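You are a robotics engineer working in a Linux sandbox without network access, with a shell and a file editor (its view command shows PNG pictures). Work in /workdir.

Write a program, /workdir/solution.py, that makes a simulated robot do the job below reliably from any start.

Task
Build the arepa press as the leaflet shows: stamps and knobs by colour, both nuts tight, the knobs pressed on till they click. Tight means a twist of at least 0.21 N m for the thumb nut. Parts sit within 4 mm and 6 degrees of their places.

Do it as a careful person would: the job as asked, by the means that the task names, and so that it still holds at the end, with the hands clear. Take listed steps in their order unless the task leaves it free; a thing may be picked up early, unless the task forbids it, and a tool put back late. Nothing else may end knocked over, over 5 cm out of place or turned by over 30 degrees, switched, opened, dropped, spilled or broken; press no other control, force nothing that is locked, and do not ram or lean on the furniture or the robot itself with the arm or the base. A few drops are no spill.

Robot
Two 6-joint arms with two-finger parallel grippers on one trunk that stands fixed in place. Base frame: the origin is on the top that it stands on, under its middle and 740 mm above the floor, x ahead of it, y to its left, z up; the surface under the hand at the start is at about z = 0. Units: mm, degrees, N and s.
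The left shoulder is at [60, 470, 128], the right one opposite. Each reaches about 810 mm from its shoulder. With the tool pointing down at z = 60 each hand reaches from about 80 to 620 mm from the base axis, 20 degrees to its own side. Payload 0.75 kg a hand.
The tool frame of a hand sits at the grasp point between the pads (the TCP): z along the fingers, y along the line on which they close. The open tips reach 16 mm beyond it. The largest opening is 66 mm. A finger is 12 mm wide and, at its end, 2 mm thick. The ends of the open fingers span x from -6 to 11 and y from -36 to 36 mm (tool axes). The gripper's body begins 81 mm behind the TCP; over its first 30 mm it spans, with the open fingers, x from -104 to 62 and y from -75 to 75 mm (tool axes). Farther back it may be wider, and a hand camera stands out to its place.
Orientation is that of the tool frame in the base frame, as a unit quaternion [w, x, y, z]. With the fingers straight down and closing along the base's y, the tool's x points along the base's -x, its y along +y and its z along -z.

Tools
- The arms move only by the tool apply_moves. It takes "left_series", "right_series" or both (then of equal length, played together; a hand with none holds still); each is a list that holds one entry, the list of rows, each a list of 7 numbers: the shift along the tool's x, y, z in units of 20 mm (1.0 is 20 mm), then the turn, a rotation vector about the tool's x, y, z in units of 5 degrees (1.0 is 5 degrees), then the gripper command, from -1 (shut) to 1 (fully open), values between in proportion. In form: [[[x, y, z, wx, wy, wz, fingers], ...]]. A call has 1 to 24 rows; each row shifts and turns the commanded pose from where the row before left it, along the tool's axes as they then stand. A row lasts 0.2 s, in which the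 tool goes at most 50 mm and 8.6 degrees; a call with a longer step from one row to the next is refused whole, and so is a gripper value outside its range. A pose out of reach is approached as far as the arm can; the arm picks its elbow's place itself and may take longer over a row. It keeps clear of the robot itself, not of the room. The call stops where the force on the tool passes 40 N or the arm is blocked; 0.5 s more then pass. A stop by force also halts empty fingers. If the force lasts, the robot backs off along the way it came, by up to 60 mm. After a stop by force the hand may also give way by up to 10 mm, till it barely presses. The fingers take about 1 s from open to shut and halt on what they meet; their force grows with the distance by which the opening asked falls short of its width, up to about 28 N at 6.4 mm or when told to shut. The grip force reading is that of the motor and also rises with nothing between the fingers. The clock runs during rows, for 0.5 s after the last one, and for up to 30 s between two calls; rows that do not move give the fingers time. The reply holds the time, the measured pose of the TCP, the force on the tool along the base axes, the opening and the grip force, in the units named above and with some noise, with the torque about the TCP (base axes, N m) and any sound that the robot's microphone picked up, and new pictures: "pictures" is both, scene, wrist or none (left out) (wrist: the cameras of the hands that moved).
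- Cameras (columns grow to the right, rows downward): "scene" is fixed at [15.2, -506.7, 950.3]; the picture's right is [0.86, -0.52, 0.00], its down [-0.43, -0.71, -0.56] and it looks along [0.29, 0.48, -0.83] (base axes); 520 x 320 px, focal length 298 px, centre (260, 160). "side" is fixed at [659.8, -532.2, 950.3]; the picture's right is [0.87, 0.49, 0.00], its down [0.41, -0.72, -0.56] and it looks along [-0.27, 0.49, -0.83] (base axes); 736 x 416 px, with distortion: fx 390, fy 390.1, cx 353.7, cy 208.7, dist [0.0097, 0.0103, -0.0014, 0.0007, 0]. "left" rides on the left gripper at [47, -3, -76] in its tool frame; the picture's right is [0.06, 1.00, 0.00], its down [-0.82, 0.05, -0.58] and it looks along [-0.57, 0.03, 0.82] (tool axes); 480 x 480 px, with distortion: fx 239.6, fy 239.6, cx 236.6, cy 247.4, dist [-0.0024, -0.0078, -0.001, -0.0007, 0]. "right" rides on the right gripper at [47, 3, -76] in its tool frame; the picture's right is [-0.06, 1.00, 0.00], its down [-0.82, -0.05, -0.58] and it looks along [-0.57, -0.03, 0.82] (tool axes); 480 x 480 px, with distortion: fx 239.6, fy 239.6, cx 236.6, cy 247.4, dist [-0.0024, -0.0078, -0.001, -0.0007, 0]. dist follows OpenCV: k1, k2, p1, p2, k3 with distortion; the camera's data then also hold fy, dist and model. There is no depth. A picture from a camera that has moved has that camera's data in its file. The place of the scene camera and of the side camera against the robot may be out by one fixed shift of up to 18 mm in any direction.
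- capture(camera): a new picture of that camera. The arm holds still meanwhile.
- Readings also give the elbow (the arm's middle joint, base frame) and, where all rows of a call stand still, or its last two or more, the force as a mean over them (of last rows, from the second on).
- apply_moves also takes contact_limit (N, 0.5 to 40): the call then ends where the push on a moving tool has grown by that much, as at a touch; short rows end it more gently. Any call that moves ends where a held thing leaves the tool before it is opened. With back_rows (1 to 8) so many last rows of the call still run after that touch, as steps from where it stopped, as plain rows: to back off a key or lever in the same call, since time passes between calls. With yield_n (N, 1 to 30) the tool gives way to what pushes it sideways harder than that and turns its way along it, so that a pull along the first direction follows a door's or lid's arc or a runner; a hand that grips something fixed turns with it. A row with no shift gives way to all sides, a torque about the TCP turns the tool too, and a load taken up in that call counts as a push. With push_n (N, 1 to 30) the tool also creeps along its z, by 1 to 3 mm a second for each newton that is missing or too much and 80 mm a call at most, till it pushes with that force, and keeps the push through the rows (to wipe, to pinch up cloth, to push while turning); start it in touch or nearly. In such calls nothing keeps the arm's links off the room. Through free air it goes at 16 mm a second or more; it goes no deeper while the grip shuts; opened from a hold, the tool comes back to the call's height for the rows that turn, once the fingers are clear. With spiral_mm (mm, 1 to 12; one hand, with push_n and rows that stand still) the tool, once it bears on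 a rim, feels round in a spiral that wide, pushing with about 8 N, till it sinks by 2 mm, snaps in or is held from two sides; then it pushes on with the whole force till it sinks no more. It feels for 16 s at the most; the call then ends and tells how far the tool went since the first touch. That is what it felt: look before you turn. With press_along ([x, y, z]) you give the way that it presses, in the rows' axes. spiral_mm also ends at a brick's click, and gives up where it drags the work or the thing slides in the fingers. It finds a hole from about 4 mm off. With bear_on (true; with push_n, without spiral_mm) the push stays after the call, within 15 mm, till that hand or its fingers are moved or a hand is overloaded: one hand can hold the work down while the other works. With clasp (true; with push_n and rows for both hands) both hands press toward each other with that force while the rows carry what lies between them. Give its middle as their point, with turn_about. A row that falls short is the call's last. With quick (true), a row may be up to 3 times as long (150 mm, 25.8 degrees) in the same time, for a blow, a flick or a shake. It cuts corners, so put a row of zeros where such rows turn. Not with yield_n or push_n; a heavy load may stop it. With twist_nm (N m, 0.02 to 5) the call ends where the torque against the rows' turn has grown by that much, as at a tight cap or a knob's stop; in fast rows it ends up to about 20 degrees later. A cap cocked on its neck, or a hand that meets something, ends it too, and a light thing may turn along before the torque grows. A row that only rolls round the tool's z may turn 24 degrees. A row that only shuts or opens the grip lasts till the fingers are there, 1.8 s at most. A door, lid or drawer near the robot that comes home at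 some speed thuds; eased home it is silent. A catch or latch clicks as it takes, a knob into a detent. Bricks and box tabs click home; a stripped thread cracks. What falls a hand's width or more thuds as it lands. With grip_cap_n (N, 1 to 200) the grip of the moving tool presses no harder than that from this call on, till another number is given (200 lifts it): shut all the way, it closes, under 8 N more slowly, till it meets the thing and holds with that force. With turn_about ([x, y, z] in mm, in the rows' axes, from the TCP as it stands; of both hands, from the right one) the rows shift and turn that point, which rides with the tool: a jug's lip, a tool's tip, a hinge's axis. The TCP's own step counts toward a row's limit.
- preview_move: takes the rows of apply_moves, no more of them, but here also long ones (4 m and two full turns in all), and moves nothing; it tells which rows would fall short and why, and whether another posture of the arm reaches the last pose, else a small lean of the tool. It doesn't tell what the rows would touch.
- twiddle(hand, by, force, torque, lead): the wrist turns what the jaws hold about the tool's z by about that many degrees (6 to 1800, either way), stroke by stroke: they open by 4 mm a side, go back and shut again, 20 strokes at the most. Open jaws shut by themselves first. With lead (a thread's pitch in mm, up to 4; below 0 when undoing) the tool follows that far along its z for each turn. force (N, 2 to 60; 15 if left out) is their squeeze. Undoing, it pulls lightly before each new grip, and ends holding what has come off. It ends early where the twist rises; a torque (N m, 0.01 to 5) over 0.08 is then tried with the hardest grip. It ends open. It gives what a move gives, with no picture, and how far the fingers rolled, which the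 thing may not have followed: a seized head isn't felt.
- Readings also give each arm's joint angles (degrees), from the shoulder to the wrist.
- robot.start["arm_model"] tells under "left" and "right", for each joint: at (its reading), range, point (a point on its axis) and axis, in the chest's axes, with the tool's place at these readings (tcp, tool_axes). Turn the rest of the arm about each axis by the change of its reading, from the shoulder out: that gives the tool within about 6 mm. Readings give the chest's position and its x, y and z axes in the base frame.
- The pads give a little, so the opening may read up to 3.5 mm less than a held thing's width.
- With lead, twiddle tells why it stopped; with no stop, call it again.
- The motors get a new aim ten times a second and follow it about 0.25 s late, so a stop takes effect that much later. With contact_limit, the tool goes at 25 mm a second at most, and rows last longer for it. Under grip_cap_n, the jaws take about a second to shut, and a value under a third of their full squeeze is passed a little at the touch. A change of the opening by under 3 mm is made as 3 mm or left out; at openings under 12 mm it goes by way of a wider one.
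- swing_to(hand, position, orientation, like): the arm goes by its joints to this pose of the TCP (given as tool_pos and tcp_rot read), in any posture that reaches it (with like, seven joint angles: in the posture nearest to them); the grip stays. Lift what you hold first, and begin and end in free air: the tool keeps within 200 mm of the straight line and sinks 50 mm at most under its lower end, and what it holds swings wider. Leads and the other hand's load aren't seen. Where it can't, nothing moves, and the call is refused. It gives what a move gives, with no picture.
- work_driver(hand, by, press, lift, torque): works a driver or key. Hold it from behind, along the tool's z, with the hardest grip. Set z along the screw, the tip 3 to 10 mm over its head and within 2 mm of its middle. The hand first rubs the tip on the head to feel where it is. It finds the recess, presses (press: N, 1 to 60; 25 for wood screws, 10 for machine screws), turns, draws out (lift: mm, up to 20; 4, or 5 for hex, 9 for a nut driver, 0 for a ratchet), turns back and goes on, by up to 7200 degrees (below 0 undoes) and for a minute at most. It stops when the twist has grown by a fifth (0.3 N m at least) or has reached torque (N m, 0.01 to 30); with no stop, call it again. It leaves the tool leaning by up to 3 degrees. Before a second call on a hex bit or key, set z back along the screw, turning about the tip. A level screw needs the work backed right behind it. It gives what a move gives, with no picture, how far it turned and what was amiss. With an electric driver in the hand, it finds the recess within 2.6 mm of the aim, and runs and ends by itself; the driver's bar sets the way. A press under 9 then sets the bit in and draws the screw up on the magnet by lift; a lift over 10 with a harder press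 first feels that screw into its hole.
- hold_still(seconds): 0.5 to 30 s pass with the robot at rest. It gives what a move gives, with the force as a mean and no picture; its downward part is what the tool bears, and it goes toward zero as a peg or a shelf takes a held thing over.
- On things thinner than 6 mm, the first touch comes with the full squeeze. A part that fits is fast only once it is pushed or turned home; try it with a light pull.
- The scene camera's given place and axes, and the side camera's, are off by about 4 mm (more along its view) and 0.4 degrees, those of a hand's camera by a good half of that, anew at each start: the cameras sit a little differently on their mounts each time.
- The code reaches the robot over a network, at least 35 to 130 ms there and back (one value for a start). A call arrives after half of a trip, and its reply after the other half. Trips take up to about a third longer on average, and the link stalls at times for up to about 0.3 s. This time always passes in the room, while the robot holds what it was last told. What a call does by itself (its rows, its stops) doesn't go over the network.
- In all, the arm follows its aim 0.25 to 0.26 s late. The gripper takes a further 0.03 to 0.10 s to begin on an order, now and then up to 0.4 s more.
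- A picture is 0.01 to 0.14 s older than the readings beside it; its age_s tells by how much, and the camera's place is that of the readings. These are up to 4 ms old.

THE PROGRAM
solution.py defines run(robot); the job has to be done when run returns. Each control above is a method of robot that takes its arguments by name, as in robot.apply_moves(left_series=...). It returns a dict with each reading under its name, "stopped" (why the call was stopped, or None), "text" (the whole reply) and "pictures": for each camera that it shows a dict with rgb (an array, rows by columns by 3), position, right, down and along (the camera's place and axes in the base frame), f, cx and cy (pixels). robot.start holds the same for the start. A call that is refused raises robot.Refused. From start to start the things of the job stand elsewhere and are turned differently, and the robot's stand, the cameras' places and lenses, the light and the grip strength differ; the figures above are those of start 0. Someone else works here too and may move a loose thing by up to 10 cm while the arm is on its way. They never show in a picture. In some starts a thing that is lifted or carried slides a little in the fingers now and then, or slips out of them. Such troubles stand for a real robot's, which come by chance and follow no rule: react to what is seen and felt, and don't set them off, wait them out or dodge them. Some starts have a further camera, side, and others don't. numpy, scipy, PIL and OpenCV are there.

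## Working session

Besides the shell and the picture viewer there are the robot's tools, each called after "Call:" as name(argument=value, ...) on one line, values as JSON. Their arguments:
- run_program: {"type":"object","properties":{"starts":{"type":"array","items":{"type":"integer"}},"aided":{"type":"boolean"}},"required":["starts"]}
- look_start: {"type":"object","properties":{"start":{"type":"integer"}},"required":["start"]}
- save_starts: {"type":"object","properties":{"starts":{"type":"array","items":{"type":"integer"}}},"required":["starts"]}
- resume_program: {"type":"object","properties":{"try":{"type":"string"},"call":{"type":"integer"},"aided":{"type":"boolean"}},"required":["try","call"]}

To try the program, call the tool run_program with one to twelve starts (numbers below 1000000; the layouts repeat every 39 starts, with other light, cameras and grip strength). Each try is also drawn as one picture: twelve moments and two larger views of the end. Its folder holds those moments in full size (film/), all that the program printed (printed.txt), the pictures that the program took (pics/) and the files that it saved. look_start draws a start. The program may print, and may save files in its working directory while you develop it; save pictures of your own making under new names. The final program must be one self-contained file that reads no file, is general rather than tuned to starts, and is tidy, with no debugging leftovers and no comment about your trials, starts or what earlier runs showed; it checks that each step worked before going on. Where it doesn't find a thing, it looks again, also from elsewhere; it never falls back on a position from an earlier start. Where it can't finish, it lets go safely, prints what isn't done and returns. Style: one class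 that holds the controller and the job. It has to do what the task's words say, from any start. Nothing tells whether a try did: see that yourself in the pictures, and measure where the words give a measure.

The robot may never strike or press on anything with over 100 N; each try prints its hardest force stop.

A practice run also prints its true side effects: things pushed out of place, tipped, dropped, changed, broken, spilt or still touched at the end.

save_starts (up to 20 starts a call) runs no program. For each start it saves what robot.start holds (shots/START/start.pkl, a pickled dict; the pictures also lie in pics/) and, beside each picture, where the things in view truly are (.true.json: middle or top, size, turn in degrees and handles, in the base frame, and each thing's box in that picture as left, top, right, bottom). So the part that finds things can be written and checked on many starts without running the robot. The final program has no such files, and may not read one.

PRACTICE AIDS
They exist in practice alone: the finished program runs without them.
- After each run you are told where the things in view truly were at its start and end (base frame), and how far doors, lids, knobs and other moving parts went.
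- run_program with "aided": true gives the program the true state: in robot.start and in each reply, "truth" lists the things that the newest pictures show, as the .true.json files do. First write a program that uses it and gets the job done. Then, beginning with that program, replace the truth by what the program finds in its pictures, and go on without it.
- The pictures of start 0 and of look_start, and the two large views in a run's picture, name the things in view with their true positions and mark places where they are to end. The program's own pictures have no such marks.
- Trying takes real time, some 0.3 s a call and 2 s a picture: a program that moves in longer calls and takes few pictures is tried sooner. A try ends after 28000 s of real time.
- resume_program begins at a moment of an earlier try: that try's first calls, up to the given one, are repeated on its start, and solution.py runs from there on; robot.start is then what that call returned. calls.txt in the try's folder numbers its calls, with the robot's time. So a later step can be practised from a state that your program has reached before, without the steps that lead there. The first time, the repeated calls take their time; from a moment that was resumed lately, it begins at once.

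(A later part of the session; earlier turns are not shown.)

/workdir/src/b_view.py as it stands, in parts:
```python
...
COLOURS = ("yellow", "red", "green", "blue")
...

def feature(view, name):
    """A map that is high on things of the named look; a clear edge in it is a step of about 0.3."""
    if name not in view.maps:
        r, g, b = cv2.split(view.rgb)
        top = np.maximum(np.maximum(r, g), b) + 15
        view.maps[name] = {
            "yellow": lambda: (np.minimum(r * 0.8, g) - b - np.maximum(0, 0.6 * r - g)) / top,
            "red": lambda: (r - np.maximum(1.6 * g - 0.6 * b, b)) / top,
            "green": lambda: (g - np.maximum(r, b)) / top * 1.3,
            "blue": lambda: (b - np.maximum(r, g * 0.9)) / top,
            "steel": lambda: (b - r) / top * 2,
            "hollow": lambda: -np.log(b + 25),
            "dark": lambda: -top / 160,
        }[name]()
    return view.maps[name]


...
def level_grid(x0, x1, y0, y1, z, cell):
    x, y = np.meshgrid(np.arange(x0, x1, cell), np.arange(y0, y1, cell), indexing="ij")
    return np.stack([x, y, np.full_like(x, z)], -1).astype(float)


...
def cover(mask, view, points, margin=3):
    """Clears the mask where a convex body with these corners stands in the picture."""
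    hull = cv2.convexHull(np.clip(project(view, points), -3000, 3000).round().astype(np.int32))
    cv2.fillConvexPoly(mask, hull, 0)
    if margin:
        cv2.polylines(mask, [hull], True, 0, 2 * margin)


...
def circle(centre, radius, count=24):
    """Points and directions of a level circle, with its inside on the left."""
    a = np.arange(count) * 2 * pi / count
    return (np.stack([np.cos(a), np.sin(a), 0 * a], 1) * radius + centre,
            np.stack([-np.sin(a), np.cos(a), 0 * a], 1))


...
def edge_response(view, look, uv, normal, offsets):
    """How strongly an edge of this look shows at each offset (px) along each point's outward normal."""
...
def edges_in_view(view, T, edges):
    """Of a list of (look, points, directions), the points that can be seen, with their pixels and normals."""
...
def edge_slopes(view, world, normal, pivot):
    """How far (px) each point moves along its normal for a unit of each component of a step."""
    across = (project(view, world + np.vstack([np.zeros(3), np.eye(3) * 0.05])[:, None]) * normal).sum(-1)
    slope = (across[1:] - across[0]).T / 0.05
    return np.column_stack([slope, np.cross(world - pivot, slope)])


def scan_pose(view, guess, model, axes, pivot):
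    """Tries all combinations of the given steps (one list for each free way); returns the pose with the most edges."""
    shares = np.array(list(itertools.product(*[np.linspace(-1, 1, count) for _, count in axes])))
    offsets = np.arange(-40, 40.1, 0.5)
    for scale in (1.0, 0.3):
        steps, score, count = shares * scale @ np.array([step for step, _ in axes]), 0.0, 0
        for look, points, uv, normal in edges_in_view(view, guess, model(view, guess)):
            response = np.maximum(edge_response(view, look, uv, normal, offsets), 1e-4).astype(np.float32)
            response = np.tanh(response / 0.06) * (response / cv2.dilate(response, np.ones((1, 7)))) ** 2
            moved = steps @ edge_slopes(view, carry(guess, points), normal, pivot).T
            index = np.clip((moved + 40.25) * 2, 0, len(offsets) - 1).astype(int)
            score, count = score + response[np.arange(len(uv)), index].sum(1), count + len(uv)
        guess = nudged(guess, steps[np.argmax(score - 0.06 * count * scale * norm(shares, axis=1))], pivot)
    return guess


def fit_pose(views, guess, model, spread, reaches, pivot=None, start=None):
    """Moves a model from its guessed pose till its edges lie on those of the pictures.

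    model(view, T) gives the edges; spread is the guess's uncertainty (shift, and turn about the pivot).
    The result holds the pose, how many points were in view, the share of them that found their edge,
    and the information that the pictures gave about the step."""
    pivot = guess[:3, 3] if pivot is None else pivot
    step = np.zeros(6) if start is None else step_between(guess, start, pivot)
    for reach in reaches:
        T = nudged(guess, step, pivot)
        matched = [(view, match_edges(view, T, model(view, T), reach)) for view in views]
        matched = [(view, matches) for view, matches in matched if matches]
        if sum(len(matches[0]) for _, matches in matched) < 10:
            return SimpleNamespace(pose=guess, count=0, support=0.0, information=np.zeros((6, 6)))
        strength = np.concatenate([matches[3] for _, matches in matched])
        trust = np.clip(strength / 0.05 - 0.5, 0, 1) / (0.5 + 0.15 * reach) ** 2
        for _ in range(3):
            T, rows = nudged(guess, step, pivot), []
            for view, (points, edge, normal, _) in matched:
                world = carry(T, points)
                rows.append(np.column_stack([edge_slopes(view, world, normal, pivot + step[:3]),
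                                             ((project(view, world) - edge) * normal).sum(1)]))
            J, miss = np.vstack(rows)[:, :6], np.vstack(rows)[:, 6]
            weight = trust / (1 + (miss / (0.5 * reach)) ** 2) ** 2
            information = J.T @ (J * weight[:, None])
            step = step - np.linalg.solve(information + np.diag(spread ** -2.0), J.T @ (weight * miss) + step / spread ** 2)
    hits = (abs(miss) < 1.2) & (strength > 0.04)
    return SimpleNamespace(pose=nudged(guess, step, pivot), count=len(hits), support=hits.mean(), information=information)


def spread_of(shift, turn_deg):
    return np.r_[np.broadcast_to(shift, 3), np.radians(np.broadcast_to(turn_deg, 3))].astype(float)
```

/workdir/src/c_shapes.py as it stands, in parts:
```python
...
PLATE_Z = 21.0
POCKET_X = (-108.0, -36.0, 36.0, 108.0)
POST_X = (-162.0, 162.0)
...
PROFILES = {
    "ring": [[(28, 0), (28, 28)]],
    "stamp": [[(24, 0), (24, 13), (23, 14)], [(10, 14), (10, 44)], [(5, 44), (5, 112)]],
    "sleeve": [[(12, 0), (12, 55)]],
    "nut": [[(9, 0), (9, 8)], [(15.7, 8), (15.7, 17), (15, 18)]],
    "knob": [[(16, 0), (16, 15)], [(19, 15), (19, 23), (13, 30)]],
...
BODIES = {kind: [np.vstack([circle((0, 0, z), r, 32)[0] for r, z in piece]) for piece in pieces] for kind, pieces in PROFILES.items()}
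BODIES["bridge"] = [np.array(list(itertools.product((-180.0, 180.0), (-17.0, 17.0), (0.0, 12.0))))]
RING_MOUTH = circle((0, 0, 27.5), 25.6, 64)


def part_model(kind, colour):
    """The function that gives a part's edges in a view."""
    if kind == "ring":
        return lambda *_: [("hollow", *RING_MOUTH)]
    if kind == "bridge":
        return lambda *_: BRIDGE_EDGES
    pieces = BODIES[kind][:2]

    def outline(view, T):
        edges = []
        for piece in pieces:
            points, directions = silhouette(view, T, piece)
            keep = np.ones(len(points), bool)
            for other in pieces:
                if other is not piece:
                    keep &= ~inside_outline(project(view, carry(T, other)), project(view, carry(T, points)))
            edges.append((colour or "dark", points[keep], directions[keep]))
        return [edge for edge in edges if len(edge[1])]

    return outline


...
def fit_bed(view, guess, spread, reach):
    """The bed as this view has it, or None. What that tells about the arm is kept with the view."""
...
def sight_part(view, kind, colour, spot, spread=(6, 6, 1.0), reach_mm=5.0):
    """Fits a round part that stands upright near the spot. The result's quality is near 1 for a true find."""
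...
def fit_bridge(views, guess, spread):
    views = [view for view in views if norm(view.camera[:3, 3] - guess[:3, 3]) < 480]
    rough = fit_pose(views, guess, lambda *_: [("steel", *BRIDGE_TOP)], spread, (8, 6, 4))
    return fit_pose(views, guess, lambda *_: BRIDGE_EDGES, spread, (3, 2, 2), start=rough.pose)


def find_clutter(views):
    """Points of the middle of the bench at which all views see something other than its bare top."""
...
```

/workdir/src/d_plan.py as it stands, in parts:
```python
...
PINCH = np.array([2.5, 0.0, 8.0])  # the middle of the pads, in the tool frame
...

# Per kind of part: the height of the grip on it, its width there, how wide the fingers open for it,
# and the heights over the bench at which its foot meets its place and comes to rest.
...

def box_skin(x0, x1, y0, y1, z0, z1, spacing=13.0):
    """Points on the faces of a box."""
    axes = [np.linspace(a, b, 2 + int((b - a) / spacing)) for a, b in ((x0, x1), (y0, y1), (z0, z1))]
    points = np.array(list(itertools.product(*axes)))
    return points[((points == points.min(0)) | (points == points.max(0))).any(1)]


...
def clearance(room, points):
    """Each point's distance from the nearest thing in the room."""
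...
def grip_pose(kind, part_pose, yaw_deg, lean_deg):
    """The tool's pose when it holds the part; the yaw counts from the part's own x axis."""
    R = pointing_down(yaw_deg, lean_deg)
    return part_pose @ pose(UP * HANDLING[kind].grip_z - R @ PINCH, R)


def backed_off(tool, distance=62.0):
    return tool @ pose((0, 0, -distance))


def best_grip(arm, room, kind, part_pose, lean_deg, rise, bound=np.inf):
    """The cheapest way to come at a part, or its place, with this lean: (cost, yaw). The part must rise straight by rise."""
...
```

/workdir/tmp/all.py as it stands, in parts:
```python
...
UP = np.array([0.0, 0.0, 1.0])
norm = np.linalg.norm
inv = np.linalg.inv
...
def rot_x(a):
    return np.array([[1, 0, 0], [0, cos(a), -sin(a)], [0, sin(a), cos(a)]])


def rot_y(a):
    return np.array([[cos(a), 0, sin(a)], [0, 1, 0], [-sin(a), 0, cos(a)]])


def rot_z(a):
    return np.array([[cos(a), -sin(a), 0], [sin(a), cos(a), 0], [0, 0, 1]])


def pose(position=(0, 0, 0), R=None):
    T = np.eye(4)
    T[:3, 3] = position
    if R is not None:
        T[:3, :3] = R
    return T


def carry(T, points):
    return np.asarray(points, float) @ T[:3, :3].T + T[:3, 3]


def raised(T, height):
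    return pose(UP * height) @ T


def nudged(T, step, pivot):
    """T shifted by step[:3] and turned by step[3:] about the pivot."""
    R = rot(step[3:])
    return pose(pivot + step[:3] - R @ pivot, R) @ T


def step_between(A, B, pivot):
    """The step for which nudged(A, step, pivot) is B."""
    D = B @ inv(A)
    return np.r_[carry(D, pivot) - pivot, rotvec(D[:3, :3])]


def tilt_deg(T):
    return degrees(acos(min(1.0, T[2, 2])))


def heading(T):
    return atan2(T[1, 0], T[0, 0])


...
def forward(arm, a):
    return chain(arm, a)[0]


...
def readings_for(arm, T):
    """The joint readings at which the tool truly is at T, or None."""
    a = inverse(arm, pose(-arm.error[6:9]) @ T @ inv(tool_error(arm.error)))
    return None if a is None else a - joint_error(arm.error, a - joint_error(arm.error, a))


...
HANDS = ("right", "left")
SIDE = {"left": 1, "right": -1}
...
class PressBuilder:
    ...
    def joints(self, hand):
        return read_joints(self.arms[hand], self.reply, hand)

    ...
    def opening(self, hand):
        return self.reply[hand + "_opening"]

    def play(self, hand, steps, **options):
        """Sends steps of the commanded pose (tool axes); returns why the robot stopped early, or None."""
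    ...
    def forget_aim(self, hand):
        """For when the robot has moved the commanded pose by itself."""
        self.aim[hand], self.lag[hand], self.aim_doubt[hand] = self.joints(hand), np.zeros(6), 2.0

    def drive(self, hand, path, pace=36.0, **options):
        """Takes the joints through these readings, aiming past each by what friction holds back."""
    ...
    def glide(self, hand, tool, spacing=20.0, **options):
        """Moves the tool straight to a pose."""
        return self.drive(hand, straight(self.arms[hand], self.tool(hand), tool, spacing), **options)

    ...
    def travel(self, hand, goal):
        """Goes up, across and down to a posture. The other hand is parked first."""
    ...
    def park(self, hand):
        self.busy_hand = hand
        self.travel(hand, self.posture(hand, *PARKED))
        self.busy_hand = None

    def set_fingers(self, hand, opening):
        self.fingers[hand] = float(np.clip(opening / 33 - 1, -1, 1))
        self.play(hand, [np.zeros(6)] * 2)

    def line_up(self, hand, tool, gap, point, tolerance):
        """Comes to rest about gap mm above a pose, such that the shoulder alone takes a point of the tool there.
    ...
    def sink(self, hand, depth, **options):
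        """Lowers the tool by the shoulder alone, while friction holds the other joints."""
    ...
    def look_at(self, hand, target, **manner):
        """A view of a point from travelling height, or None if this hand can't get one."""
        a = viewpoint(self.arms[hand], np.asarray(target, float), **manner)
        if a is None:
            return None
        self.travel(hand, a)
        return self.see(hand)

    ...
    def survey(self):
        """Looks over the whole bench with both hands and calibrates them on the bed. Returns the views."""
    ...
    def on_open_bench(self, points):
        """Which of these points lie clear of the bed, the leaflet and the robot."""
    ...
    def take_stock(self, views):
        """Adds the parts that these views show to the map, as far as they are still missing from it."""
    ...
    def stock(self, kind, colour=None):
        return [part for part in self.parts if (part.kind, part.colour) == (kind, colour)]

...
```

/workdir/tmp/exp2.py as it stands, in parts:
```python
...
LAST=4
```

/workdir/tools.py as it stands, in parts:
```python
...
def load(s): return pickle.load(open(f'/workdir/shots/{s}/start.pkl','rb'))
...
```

View /workdir/tmp/a.png

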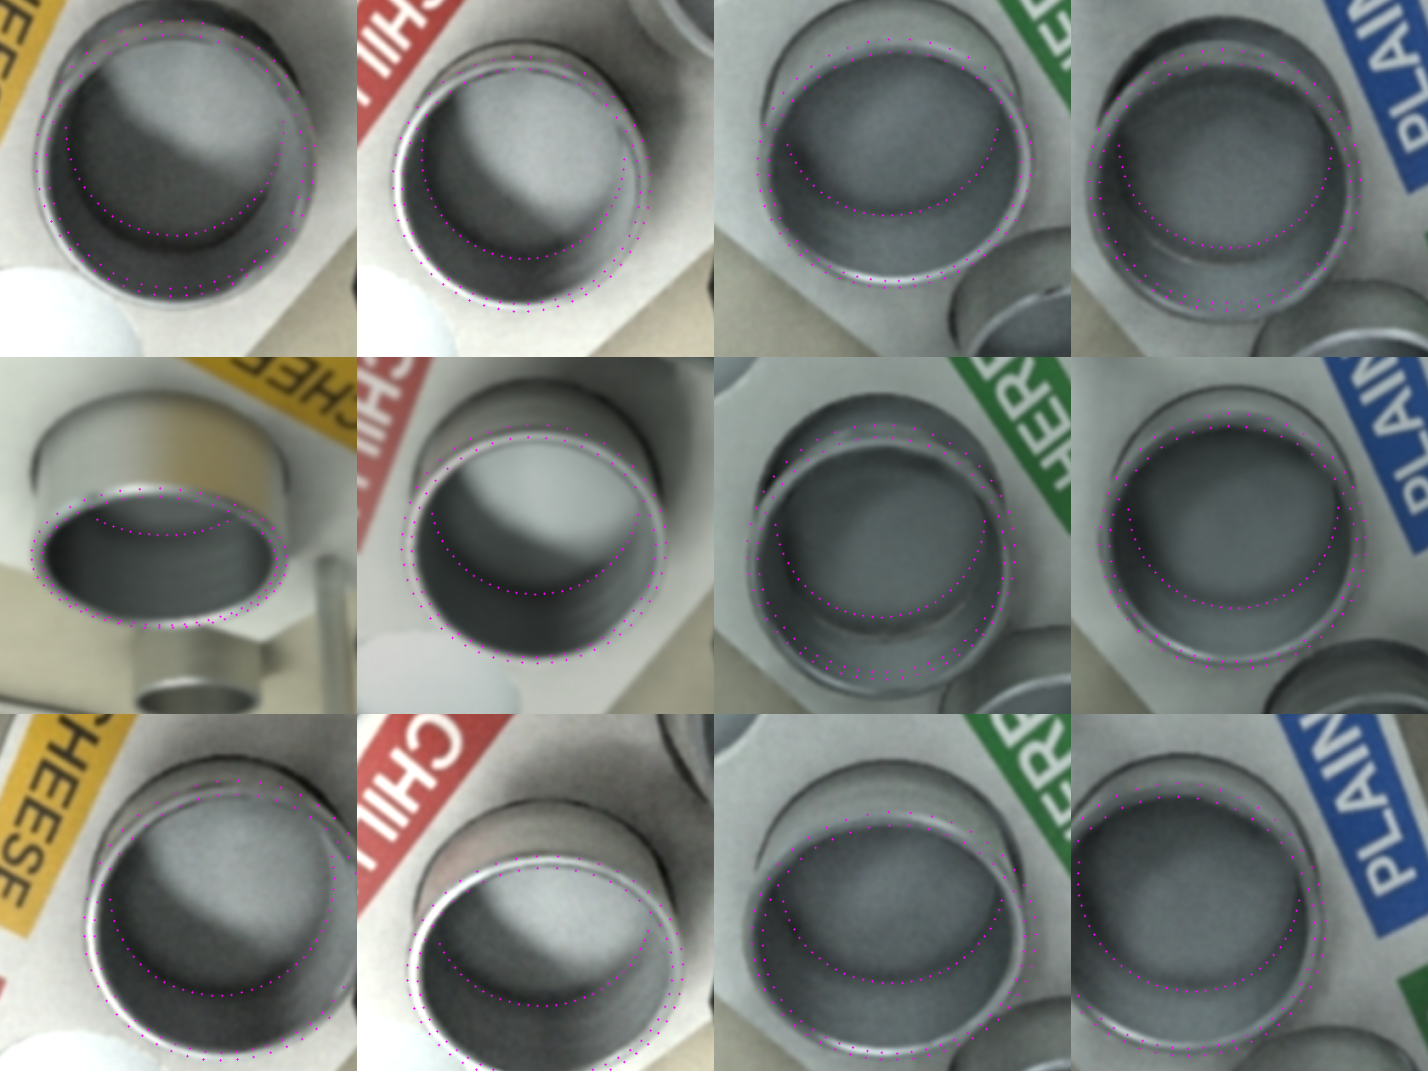

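```bash
cd /workdir && python - <<'E'
s=open('src/b_view.py').read()
a=s.index('def scan_pose'); b=s.index('def fit_pose')
s=s[:a]+'''def scan_pose(views, guess, model, ways, pivot):
    """Tries steps along the given ways, as (component, reach, count), in all combinations; returns the pose with the most edges."""
    shares = np.array(list(itertools.product(*[np.linspace(-1, 1, count) for _, _, count in ways])))
    units = np.array([np.eye(6)[k] * (reach if k < 3 else radians(reach)) for k, reach, _ in ways])
    offsets = np.arange(-40, 40.1, 0.5)
    for scale in (1.0, 0.3):
        steps, score = shares * scale @ units, np.zeros(len(shares))
        for view in views:
            for look, points, uv, normal in edges_in_view(view, guess, model(view, guess)):
                response = np.maximum(edge_response(view, look, uv, normal, offsets), 1e-4).astype(np.float32)
                response = np.tanh(response / 0.06) * (response / cv2.dilate(response, np.ones((1, 7)))) ** 2
                moved = steps @ edge_slopes(view, carry(guess, points), normal, pivot).T
                index = np.clip((moved + 40.25) * 2, 0, len(offsets) - 1).astype(int)
                score += response[np.arange(len(uv)), index].sum(1) - 0.06 * len(uv) * scale * norm(shares, axis=1)
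        guess = nudged(guess, steps[score.argmax()], pivot)
    return guess


'''+s[b:]
s=s.replace('''def feature(view, name):''','''def altered(view, **changes):
    return SimpleNamespace(**{**vars(view), "free": view.free.copy(), **changes})


def feature(view, name):''')
open('src/b_view.py','w').write(s)

s=open('src/c_shapes.py').read()
s=s.replace('''RING_MOUTH = circle((0, 0, 27.5), 25.6, 64)


def part_model(kind, colour):
    """The function that gives a part's edges in a view."""
    if kind == "ring":
        return lambda *_: [("hollow", *RING_MOUTH)]
''','''RING_MOUTH = circle((0, 0, 27.5), 25.6, 64)


def ring_edges(view, T, sunk=False):
    """Both edges of a ring's rim, and what can be seen of its foot from inside and, unless it is sunk, from outside."""
    eye = carry(inv(T), view.camera[:3, 3])
    edges = [("any", *circle((0, 0, 27.4), radius, 44)) for radius in (25.7, 27.6)]
    points, directions = circle((0, 0, 0), 25.7, 64)
    seen = norm((points + (eye - points) * 28 / eye[2])[:, :2], axis=1) < 23.7
    edges.append(("any", points[seen], directions[seen]))
    points, directions = circle((0, 0, 0), 27.9, 64)
    seen = ((eye - points) * points).sum(1) > 110
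    edges.append(("any", points[seen & (not sunk)], directions[seen & (not sunk)]))
    return [edge for edge in edges if len(edge[1])]


def part_model(kind, colour, state="loose"):
    """The function that gives a part's edges in a view, when it is loose, held or fitted."""
    if kind == "ring":
        return lambda view, T: [("hollow", *RING_MOUTH)] if state == "loose" else ring_edges(view, T, state == "fitted")
''')
s=s.replace('''    pieces = BODIES[kind][:2]
''','''    pieces = SUNK_STAMP if (kind, state) == ("stamp", "fitted") else BODIES[kind][:2]
''')
s=s.replace('''BODIES["bridge"] =''','''SUNK_STAMP = [np.vstack([circle((0, 0, z), 25.5, 32)[0] for z in (27.9, 28)])]
BODIES["bridge"] =''')
open('src/c_shapes.py','w').write(s)

s=open('src/d_plan.py').read()
a=s.index('# Per kind of part'); b=s.index('def box_skin')
s=s[:a]+'''# Per kind of part: the point of it (height) and of the tool that meet in a grip, its width there, how wide the
# fingers open for it, the heights over the bench at which its foot meets its place and comes to rest,
# from where (y and z on the bed, from the entry) the place is viewed, and how far the tool may lean.
LEANS = (0, 10, 20, 28, 35)
HANDLING = {kind: SimpleNamespace(**dict(zip(("grip_z", "pinch", "width", "opening", "entry", "seat", "hover", "leans"), row))) for kind, *row in (
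    ("ring", 20.0, PINCH, 56.0, 66.0, PLATE_Z, 15.0, (0, 22), LEANS),
    ("stamp", 84.0, PINCH, 10.0, 36.0, 43.0, 15.0, (0, 20), LEANS),
    ("sleeve", 42.0, PINCH, 24.0, 44.0, 104.0, PLATE_Z, (0, 22), LEANS),
    ("bridge", 11.0, PINCH, 34.0, 52.0, 127.0, 76.0, (25, 20), LEANS),
    ("nut", 14.0, PINCH * UP, 31.0, 48.0, 104.0, 88.0, (0, 18), (0, 4, 8, 12)),
    ("knob", 20.0, PINCH, 38.0, 54.0, 127.0, 114.0, (0, 36), LEANS))}


'''+s[b:]
s=s.replace("pose(UP * HANDLING[kind].grip_z - R @ PINCH, R)","pose(UP * HANDLING[kind].grip_z - R @ HANDLING[kind].pinch, R)")
s=s.replace('''def backed_off(''','''def pinched(kind, seen):
    """A part's pose in the tool frame once the pads have squared it up, from its pose there before they closed."""
    R = rot_y(-atan2(seen[0, 2], -seen[2, 2])) @ np.diag([-1.0, 1.0, -1.0])
    grip = UP * HANDLING[kind].grip_z
    return pose(carry(seen, grip) * (1, 0, 1) - R @ grip, R)


def backed_off(''')
open('src/d_plan.py','w').write(s)
E
cat > src/f_job.py <<'E'
    # ------------------------------------------------------------ choosing grips

    def place_of(self, kind, slot):
        return self.bed @ pose((slot, 0, HANDLING[kind].seat))

    def grips(self, part, where, rise, floor, leans=LEANS):
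        """For each hand and lean that can take or leave the part there: (cost, yaw)."""
        room = self.room(part, floor)
        options = {(hand, lean): best_grip(self.arms[hand], room, part.kind, where, lean, rise) for hand in HANDS for lean in leans}
        return {key: option for key, option in options.items() if option[1] is not None}

    def plan(self, part, slot):
        """How to carry a part toward its place: straight there, or first to a spot from which that goes better."""
        manner, place = HANDLING[part.kind], self.place_of(part.kind, slot)
        leans = sorted({*LEANS, *manner.leans})
        takes = self.grips(part, part.pose, 15.0, part.pose[2, 3] if part.kind != "bridge" else 0.0, leans)
        leaves = self.grips(part, place, manner.entry - manner.seat + manner.hover[1], max(manner.seat, PLATE_Z), manner.leans)
        best = self.pair(part, takes, leaves, place)
        if takes and leaves and (best is None or best.cost > RELAY_COST):
            for spot in self.relay_spots(part, min(takes, key=takes.get)[0], min(leaves, key=leaves.get)[0]):
                at_spot = self.grips(part, spot, 15.0, 0.0, leans)
                first, second = self.pair(part, takes, at_spot, spot, False), self.pair(part, at_spot, leaves, place)
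                if first and second and (best is None or first.cost + second.cost + RELAY_COST < best.cost):
                    best = first
                    best.cost += second.cost + RELAY_COST
        if best is None:
            raise RuntimeError(f"no way was found to carry the {part.kind}")
        return best

    @staticmethod
    def pair(part, takes, leaves, where, final=True):
        easy_lean = 3.5 if part.kind == "nut" and final else 16.0
        plans = [SimpleNamespace(cost=takes[key][0] + leaves[key][0] + (key[1] / easy_lean) ** 2, hand=key[0], lean=key[1],
                                 take_yaw=takes[key][1], leave_yaw=leaves[key][1], where=where, final=final)
                 for key in takes if key in leaves]
        return min(plans, key=lambda plan: plan.cost, default=None)

    def relay_spots(self, part, giver, taker):
        """A few bare spots, well apart, that both hands reach easily."""
        if part.kind == "bridge":
            return []
        spots = level_grid(110, 600, -280, 290, 0.0, 14.0).reshape(-1, 3)
        radius = max(r for piece in PROFILES[part.kind] for r, _ in piece)
        gaps = np.minimum(clearance(self.room(part), spots), [norm(self.clutter[:, :2] - spot[:2], axis=1).min() + 10 for spot in spots])
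        far = np.max([norm(spots[:, :2] - self.arms[hand].shoulder[:2], axis=1) for hand in (giver, taker)], axis=0)
        costs = np.maximum(far, 470) + 1.5 * np.maximum(radius + 60 - gaps, 0)
        chosen = []
        for index in np.argsort(costs):
            if len(chosen) < 4 and gaps[index] > radius + 20 and all(norm(spots[index] - other) > 60 for other in chosen):
                chosen.append(spots[index])
        return [pose(spot) for spot in chosen]

    # ------------------------------------------------------------ measuring parts

    def local_bed(self, view):
        """The bed's pose as it lies in this view, which takes out what is left of the arm's error here."""
        clear = altered(view)
        for part in self.parts:
            if part is self.held or not self.on_open_bench(part.pose[:3, 3]):
                where = view.tool @ part.in_hand if part is self.held else part.pose
                for body in BODIES[part.kind]:
                    cover(clear.free, view, carry(where, body), 5)
        bed = fit_bed(clear, self.bed, spread_of(2.5, 0.4), 7)
        self.note("bed", clear.bed_fit.count, clear.bed_fit.support, step_between(self.bed, clear.bed_fit.pose, view.tool[:3, 3]) * [1, 1, 1, 57, 57, 57])
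        return self.bed if bed is None else bed

    def measure_hold(self, part, view):
        """Measures where the held part sits in the fingers; it can slide on the pads and pivot between them."""
        bare, model = altered(view, camera=view.mount), part_model(part.kind, part.colour, "held")
        found = scan_pose([bare], part.in_hand, model, [(0, 6, 19), (2, 8, 17), (4, 10, 21), (1, 1, 3)], PINCH)
        fit = fit_pose([bare], part.in_hand, model, spread_of((3, 0.7, 3), (0.7, 2, 0.4)), (2.5, 2, 1.5), PINCH, found)
        self.note("hold", fit.count, fit.support, step_between(part.in_hand, fit.pose, PINCH) * [1, 1, 1, 57, 57, 57])
        if fit.support > 0.5:
            part.in_hand = fit.pose

    def measure_fitted(self, part, views):
        """Fits a part that lies on the bed, near its pose on the map, in views that are first anchored on the bed."""
        views = [altered(view, camera=self.bed @ inv(self.local_bed(view)) @ view.camera) for view in views]
        model, pivot = part_model(part.kind, part.colour, "fitted"), part.pose[:3, 3]
        ways = [(0, 3, 7), (1, 3, 7), (2, 4, 7), (3, 8, 7), (4, 8, 7)] if part.kind == "ring" else [(0, 4, 9), (1, 4, 9), (2, 10, 21)]
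        found = scan_pose(views, raised(part.pose, 2), model, ways, pivot)
        return fit_pose(views, part.pose, model, spread_of(4, 4 if part.kind == "ring" else 1), (2.5, 2, 1.5), pivot, found)

    def refind(self, part, view):
        """Updates a part that is to be taken from a view; False if the view doesn't show it near its last place."""
        if not self.on_open_bench(part.pose[:3, 3]):
            fit = self.measure_fitted(part, [view])
        elif part.kind == "bridge":
            fit = fit_bridge([view], part.pose, spread_of((5, 5, 1.5), 1))
        else:
            fit = sight_part(view, part.kind, part.colour, part.pose[:3, 3] * (1, 1, 0), (6, 6, 1.2))
            fit.support = fit.quality
        self.note("refind", fit.pose[:3, 3] - part.pose[:3, 3], fit.count, fit.support)
        if fit.support > 0.55:
            part.pose = fit.pose
        return fit.support > 0.55

    def search(self, part):
        """Finds a part that is not where it was: first close by, then over the whole bench."""
        self.parts = [other for other in self.parts if other is not part]
        last = part.pose[:3, 3] * (1, 1, 0)
        hand = min(HANDS, key=lambda hand: norm(last - self.arms[hand].shoulder))
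        views, count = [], len(self.parts)
        for shift in ((0, 0), (-90, 0), (90, 0), (0, 90), (0, -90)):
            view = self.look_at(hand, last + (*shift, 0), height=250.0)
            views += [view] if view else []
            self.take_stock(views)
            if len(self.parts) > count:
                return
        self.take_stock(self.survey())

    # ------------------------------------------------------------ taking and leaving

    def take(self, part, plan):
        """Looks at the part from above and from close by, and lifts it. False if it isn't there or isn't held."""
        hand, arm, manner = plan.hand, self.arms[plan.hand], HANDLING[part.kind]
        self.fingers[hand] = manner.opening / 33 - 1
        view = self.look_at(hand, part.pose[:3, 3]) if self.on_open_bench(part.pose[:3, 3]) else None
        found = view is None or self.refind(part, view)
        if found:
            self.travel(hand, readings_for(arm, backed_off(grip_pose(part.kind, part.pose, plan.take_yaw, plan.lean))))
            found = self.refind(part, self.see(hand))
        if not found:
            self.search(part)
            return False
        grip = grip_pose(part.kind, part.pose, plan.take_yaw, plan.lean)
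        self.glide(hand, backed_off(grip, 16))
        self.line_up(hand, grip, 0.0, manner.pinch, 1.3 if part.kind == "nut" else 2.0)
        self.note("before grip", step_between(grip, self.tool(hand), grip[:3, 3]) * [1, 1, 1, 57, 57, 57])
        self.set_fingers(hand, 0)
        self.note("gripped", self.opening(hand), self.reply[hand + "_gripper_force"])
        if not self.holds(hand, part):
            self.let_go(hand, manner.opening)
            return False
        self.held, part.in_hand = part, pinched(part.kind, inv(self.tool(hand)) @ part.pose)
        self.glide(hand, raised(self.tool(hand), 22))
        return True

    def holds(self, hand, part):
        return abs(self.opening(hand) - HANDLING[part.kind].width + 1) < 4

    def let_go(self, hand, opening):
        """Takes the pressure off, opens the fingers and draws them back."""
        self.drive(hand, [self.joints(hand)])
        self.held = None
        self.set_fingers(hand, opening)
        self.glide(hand, backed_off(self.tool(hand)))

    def set_down(self, part, plan):
        hand, arm = plan.hand, self.arms[plan.hand]

        def tool_at(height):
            return plan.where @ pose(UP * height, rot_z(radians(plan.leave_yaw))) @ inv(part.in_hand)

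        self.travel(hand, readings_for(arm, tool_at(20)))
        self.measure_hold(part, self.see(hand))
        self.glide(hand, tool_at(-5), pace=6.0)
        part.pose = pose(carry(self.tool(hand), part.in_hand[:3, 3]) * (1, 1, 0), plan.where[:3, :3])
        self.let_go(hand, HANDLING[part.kind].opening)

    # ------------------------------------------------------------ fitting parts

    def push(self, hand, force, rows=2, **options):
        """Presses straight down with this force."""
        arm, tool = self.arms[hand], self.tool(hand)
        here, below = (forward(arm, readings_for(arm, raised(tool, height))) for height in (0, -5))
        down = here[:3, :3].T @ (below[:3, 3] - here[:3, 3])
        self.play(hand, [np.zeros(6)] * rows, push_n=force, press_along=list(map(float, down / norm(down))), **options)

    def wiggle(self, hand, tool, radius):
        """Circles about a pose, so that a part that has caught on an edge slips home."""
        turns = np.linspace(0, 2 * pi, 11)
        poses = [pose((radius * cos(a), radius * sin(a), 0)) @ tool for a in turns] + [tool]
        self.drive(hand, [readings_for(self.arms[hand], T) for T in poses])

    def insert(self, part, plan, slot):
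        """Brings the held part over its place and into it, feeling for the way in where it meets a rim."""
        hand, manner = plan.hand, HANDLING[part.kind]

        def tool_at(bed, height, aside=0.0):
            return bed @ pose((slot, aside, height), rot_z(radians(plan.leave_yaw))) @ inv(part.in_hand)

        def foot(bed):
            return carry(inv(bed) @ self.tool(hand), part.in_hand[:3, 3]) - (slot, 0, 0)

        for attempt in range(4):
            hover = tool_at(self.bed, manner.entry + manner.hover[1], manner.hover[0])
            if attempt:
                self.glide(hand, raised(self.tool(hand), manner.entry + 15 - foot(self.bed)[2]), pace=15.0)
                self.glide(hand, hover)
            else:
                self.travel(hand, readings_for(self.arms[hand], hover))
            view = self.see(hand)
            bed = self.local_bed(view)
            self.measure_hold(part, view)
            self.show(view, part, bed, slot)
            self.line_up(hand, tool_at(bed, manner.entry), 5.0, part.in_hand[:3, 3], 0.7)
            self.note("lined", foot(bed))
            self.sink(hand, 16)
            self.note("sunk", foot(bed), self.reply[hand + "_contact_force"])
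            if foot(bed)[2] > manner.entry - 3:
                self.push(hand, 9, spiral_mm=4)
                self.note("spiral", foot(bed), self.reply[hand + "_contact_force"])
            if part.kind == "nut":
                self.show(self.see(hand), part, bed, slot)
                return bed
            if foot(bed)[2] < manner.entry - 2 and norm(foot(bed)[:2]) < 5.5:
                if part.kind == "knob":
                    return bed
                for _ in range(3):
                    self.glide(hand, tool_at(bed, max(manner.seat - 4, foot(bed)[2] - 45)), pace=7.0)
                    self.note("down", foot(bed), self.reply[hand + "_contact_force"])
                    if part.kind == "ring" or foot(bed)[2] > manner.seat + 3:
                        self.wiggle(hand, tool_at(bed, max(manner.seat - 6, foot(bed)[2] - 10)), 3.0)
                        self.note("wiggled", foot(bed), self.reply[hand + "_contact_force"])
                    if foot(bed)[2] < manner.seat + 3:
                        return bed
        raise RuntimeError(f"the {part.kind} would not go in")

    def screw_on(self, part, plan, slot, bed):
        hand = plan.hand
        for by in (360, 360, 720, 720, 1080, 1080, 1080):
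            self.reply = self.robot.twiddle(hand=hand, by=by, lead=1.25, torque=0.3, force=20)
            self.forget_aim(hand)
            self.held = None
            self.fingers[hand] = self.opening(hand) / 33 - 1
            self.note("twiddled", carry(inv(bed) @ self.tool(hand), PINCH * UP) - (slot, 0, 0), self.opening(hand), self.reply[hand + "_wrist_torque"], np.degrees(self.joints(hand)))
            text = self.reply["text"]
            part.pose = self.bed @ pose((slot, 0, carry(inv(bed) @ self.tool(hand), PINCH * UP)[2] - 14))
            self.show(self.see(hand), part, bed, slot)
            if "tight" in text or "torque of" in text or "rose" in text:
                break

    def press_on(self, part, plan, slot, bed):
        hand = plan.hand
        for force in (15, 28):
            self.push(hand, force, 10)
            self.note("pressed", carry(inv(bed) @ self.tool(hand), part.in_hand[:3, 3]) - (slot, 0, 0), self.reply[hand + "_contact_force"])
            if "click" in self.reply["text"]:
                break

    def is_home(self, part, plan, slot):
        """Checks by eye, in doubt from a second side too, that the part sits in its place."""
        place, views = self.place_of(part.kind, slot), [self.see(plan.hand)]
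        for second_look in (False, True):
            part.pose = place
            fit = self.measure_fitted(part, views)
            off = (inv(place) @ fit.pose)[:3, 3]
            self.note("home", fit.count, fit.support, off, tilt_deg(fit.pose))
            self.show(views[-1], part, self.bed, slot, fit.pose)
            if part.kind != "ring" or (fit.support > 0.5 and off[2] < (0.8 if second_look else 0.2) and norm(off[:2]) < 3.2):
                return True
            if not second_look:
                view = self.look_at(plan.hand, place[:3, 3], turn_deg=35.0 * SIDE[plan.hand], height=125.0, least_lean=30)
                views += [view] if view else []
        part.pose = fit.pose
        return False

    def carry_on(self, kind, colour, slot):
        """Moves a part of this kind one stage on; True once it sits in its place."""
        loose = [part for part in self.stock(kind, colour) if part.slot is None]
        if not loose:
            self.take_stock(self.survey())
            return False
        part = min(loose, key=lambda part: (bool(self.on_open_bench(part.pose[:3, 3])), abs(carry(inv(self.bed), part.pose[:3, 3])[0] - 4 * slot)))
        plan = self.plan(part, slot)
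        self.note("PLAN", kind, colour, slot, part.pose[:3, 3], plan.hand, plan.lean, round(plan.cost, 1), plan.final)
        if not self.take(part, plan):
            return False
        if not plan.final:
            self.set_down(part, plan)
            return False
        bed = self.insert(part, plan, slot)
        if kind == "nut":
            self.screw_on(part, plan, slot, bed)
        if kind == "knob":
            self.press_on(part, plan, slot, bed)
        self.let_go(plan.hand, HANDLING[kind].opening)
        if not self.is_home(part, plan, slot):
            return False
        part.slot = slot
        return True

    def recover(self):
        """After a mishap: puts a held part back where it came from, or looks for one that has been lost."""
        hand, part = self.busy_hand, self.held
        if part and self.holds(hand, part):
            options = self.grips(part, part.pose, 15.0, 0.0, (round(tilt_deg(part.in_hand @ pose(R=rot_x(pi)))),))
            yaw = next((yaw for (other, _), (_, yaw) in options.items() if other == hand), 0.0)
            self.set_down(part, SimpleNamespace(hand=hand, where=part.pose, leave_yaw=yaw))
        elif part:
            self.held, part.pose = None, pose(self.tool(hand)[:3, 3] * (1, 1, 0))
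            self.search(part)

    def fit_part(self, kind, colour, slot):
        for _ in range(7):
            try:
                if self.carry_on(kind, colour, slot):
                    return
            except RuntimeError as trouble:
                self.note("TROUBLE", trouble)
                self.recover()
        raise RuntimeError(f"the {kind} could not be fitted")

    def prepare(self):
        views = self.survey()
        self.take_stock(views)
        self.clutter = find_clutter(views)

    def build(self):
        self.prepare()
        for step in STEPS:
            self.fit_part(*step)


RELAY_COST = 4.0
STEPS = ([("ring", None, x) for x in POCKET_X] + [("stamp", colour, x) for colour, x in zip(COLOURS, POCKET_X)]
         + [("sleeve", None, x) for x in POST_X] + [("bridge", None, 0.0)] + [("nut", None, x) for x in POST_X]
         + [("knob", colour, x) for colour, x in zip(COLOURS, POCKET_X)])
E
cat > src/z_dev.py <<'E'

import pickle, os, sys, traceback, time, copy
np.set_printoptions(suppress=True,precision=1,linewidth=250)
class Proxy:
    def __init__(s,r): s.r=r; s.start=r.start; s.Refused=r.Refused; s.log=[]; s.n=0; s.truth={}
    def __getattr__(s,k):
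        def f(**a):
            o=getattr(s.r,k)(**a); s.n+=1
            s.log.append((k,a,{x:y for x,y in o.items() if x!='pictures'}))
            if o.get('truth'): s.truth=o['truth']
            extra=[l[:200] for l in o['text'].split('\n') if not l.startswith(('left_','right_','chest','time','left joints','right joints','picture','truth')) and '.png' not in l]
            if extra: print('   !!',s.n,k,*extra,file=NOTES,flush=True)
            return o
        return f
class Dev(PressBuilder):
    def note(s,*a): print('  ',s.robot.n,*[round(float(x),2) if isinstance(x,(float,np.floating)) else x for x in a],file=NOTES,flush=True)
    def show(s,view,part,bed,slot,T=None):
        if T is None: T=view.tool@part.in_hand if part is s.held else part.pose
        B=[t for t in s.robot.truth if 'bed' in t['name']]
        if B:
            B=pose(B[0]['centre'],rot_z(radians(B[0]['yaw'])))@pose((0,2,-52)); c=carry(inv(bed)@T,(0,0,BODIES[part.kind][-1][:,2].max()/2))
            for t in s.robot.truth:
                p=carry(inv(B),t['centre'])
                if part.kind in t['name'] and norm((p-c)[:2])<30: s.note('    est',c-(slot,0,0),'true',p-(slot,0,0),'tilt',t['tilt'],round(t['yaw']-degrees(heading(B))) if part.kind=='bridge' else '')
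    def see(s,hand):
        v=super().see(hand); v.n=s.robot.n
        META.append(dict(n=v.n,tag=sys._getframe(1).f_code.co_name,hand=hand,joints=v.joints,tool=v.tool,mount=v.mount,opening=v.opening,bed=s.bed,truth=s.robot.truth,step=STEP,
             parts=copy.deepcopy(s.parts),held=[i for i,p in enumerate(s.parts) if p is s.held])); return v
    def save(s,i):
        d={k:v for k,v in vars(s).items() if k not in('robot','reply')}; d['step']=i; d['n']=s.robot.n
        pickle.dump(d,open(f'state{i:02d}.pkl','wb')); s.note('STATE',i,'t',s.reply['time_s'],'real',round(time.time()-T0))
def run(robot):
    global NOTES,META,STEP,T0; NOTES=open('notes.txt','w'); META=[]; STEP=-1; T0=time.time(); P=Proxy(robot)
    try:
        if RESUME:
            d=pickle.load(open(RESUME,'rb')); b=Dev.__new__(Dev); b.robot=P; b.reply=robot.start; first=d.pop('step'); P.n=d.pop('n'); vars(b).update(d)
        else:
            b=Dev(P); b.prepare(); first=0
            b.note('found',len(b.parts),b.leaflet is not None,len(b.fixes))
        for STEP in range(first,LAST):
            b.save(STEP)
            if STEP not in SKIP: b.fit_part(*STEPS[STEP])
        b.save(LAST); AFTER(b); print('all steps done')
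    except Exception: traceback.print_exc(file=NOTES); print('failed in step',STEP,repr(sys.exc_info()[1])); NOTES.flush()
    pickle.dump((robot.start,P.log),open('log.pkl','wb')); pickle.dump(META,open('meta.pkl','wb'))
RESUME=None; LAST=17; SKIP=()
def AFTER(b): b.park(b.busy_hand)
E
./mk
```

```text
(no output)
```

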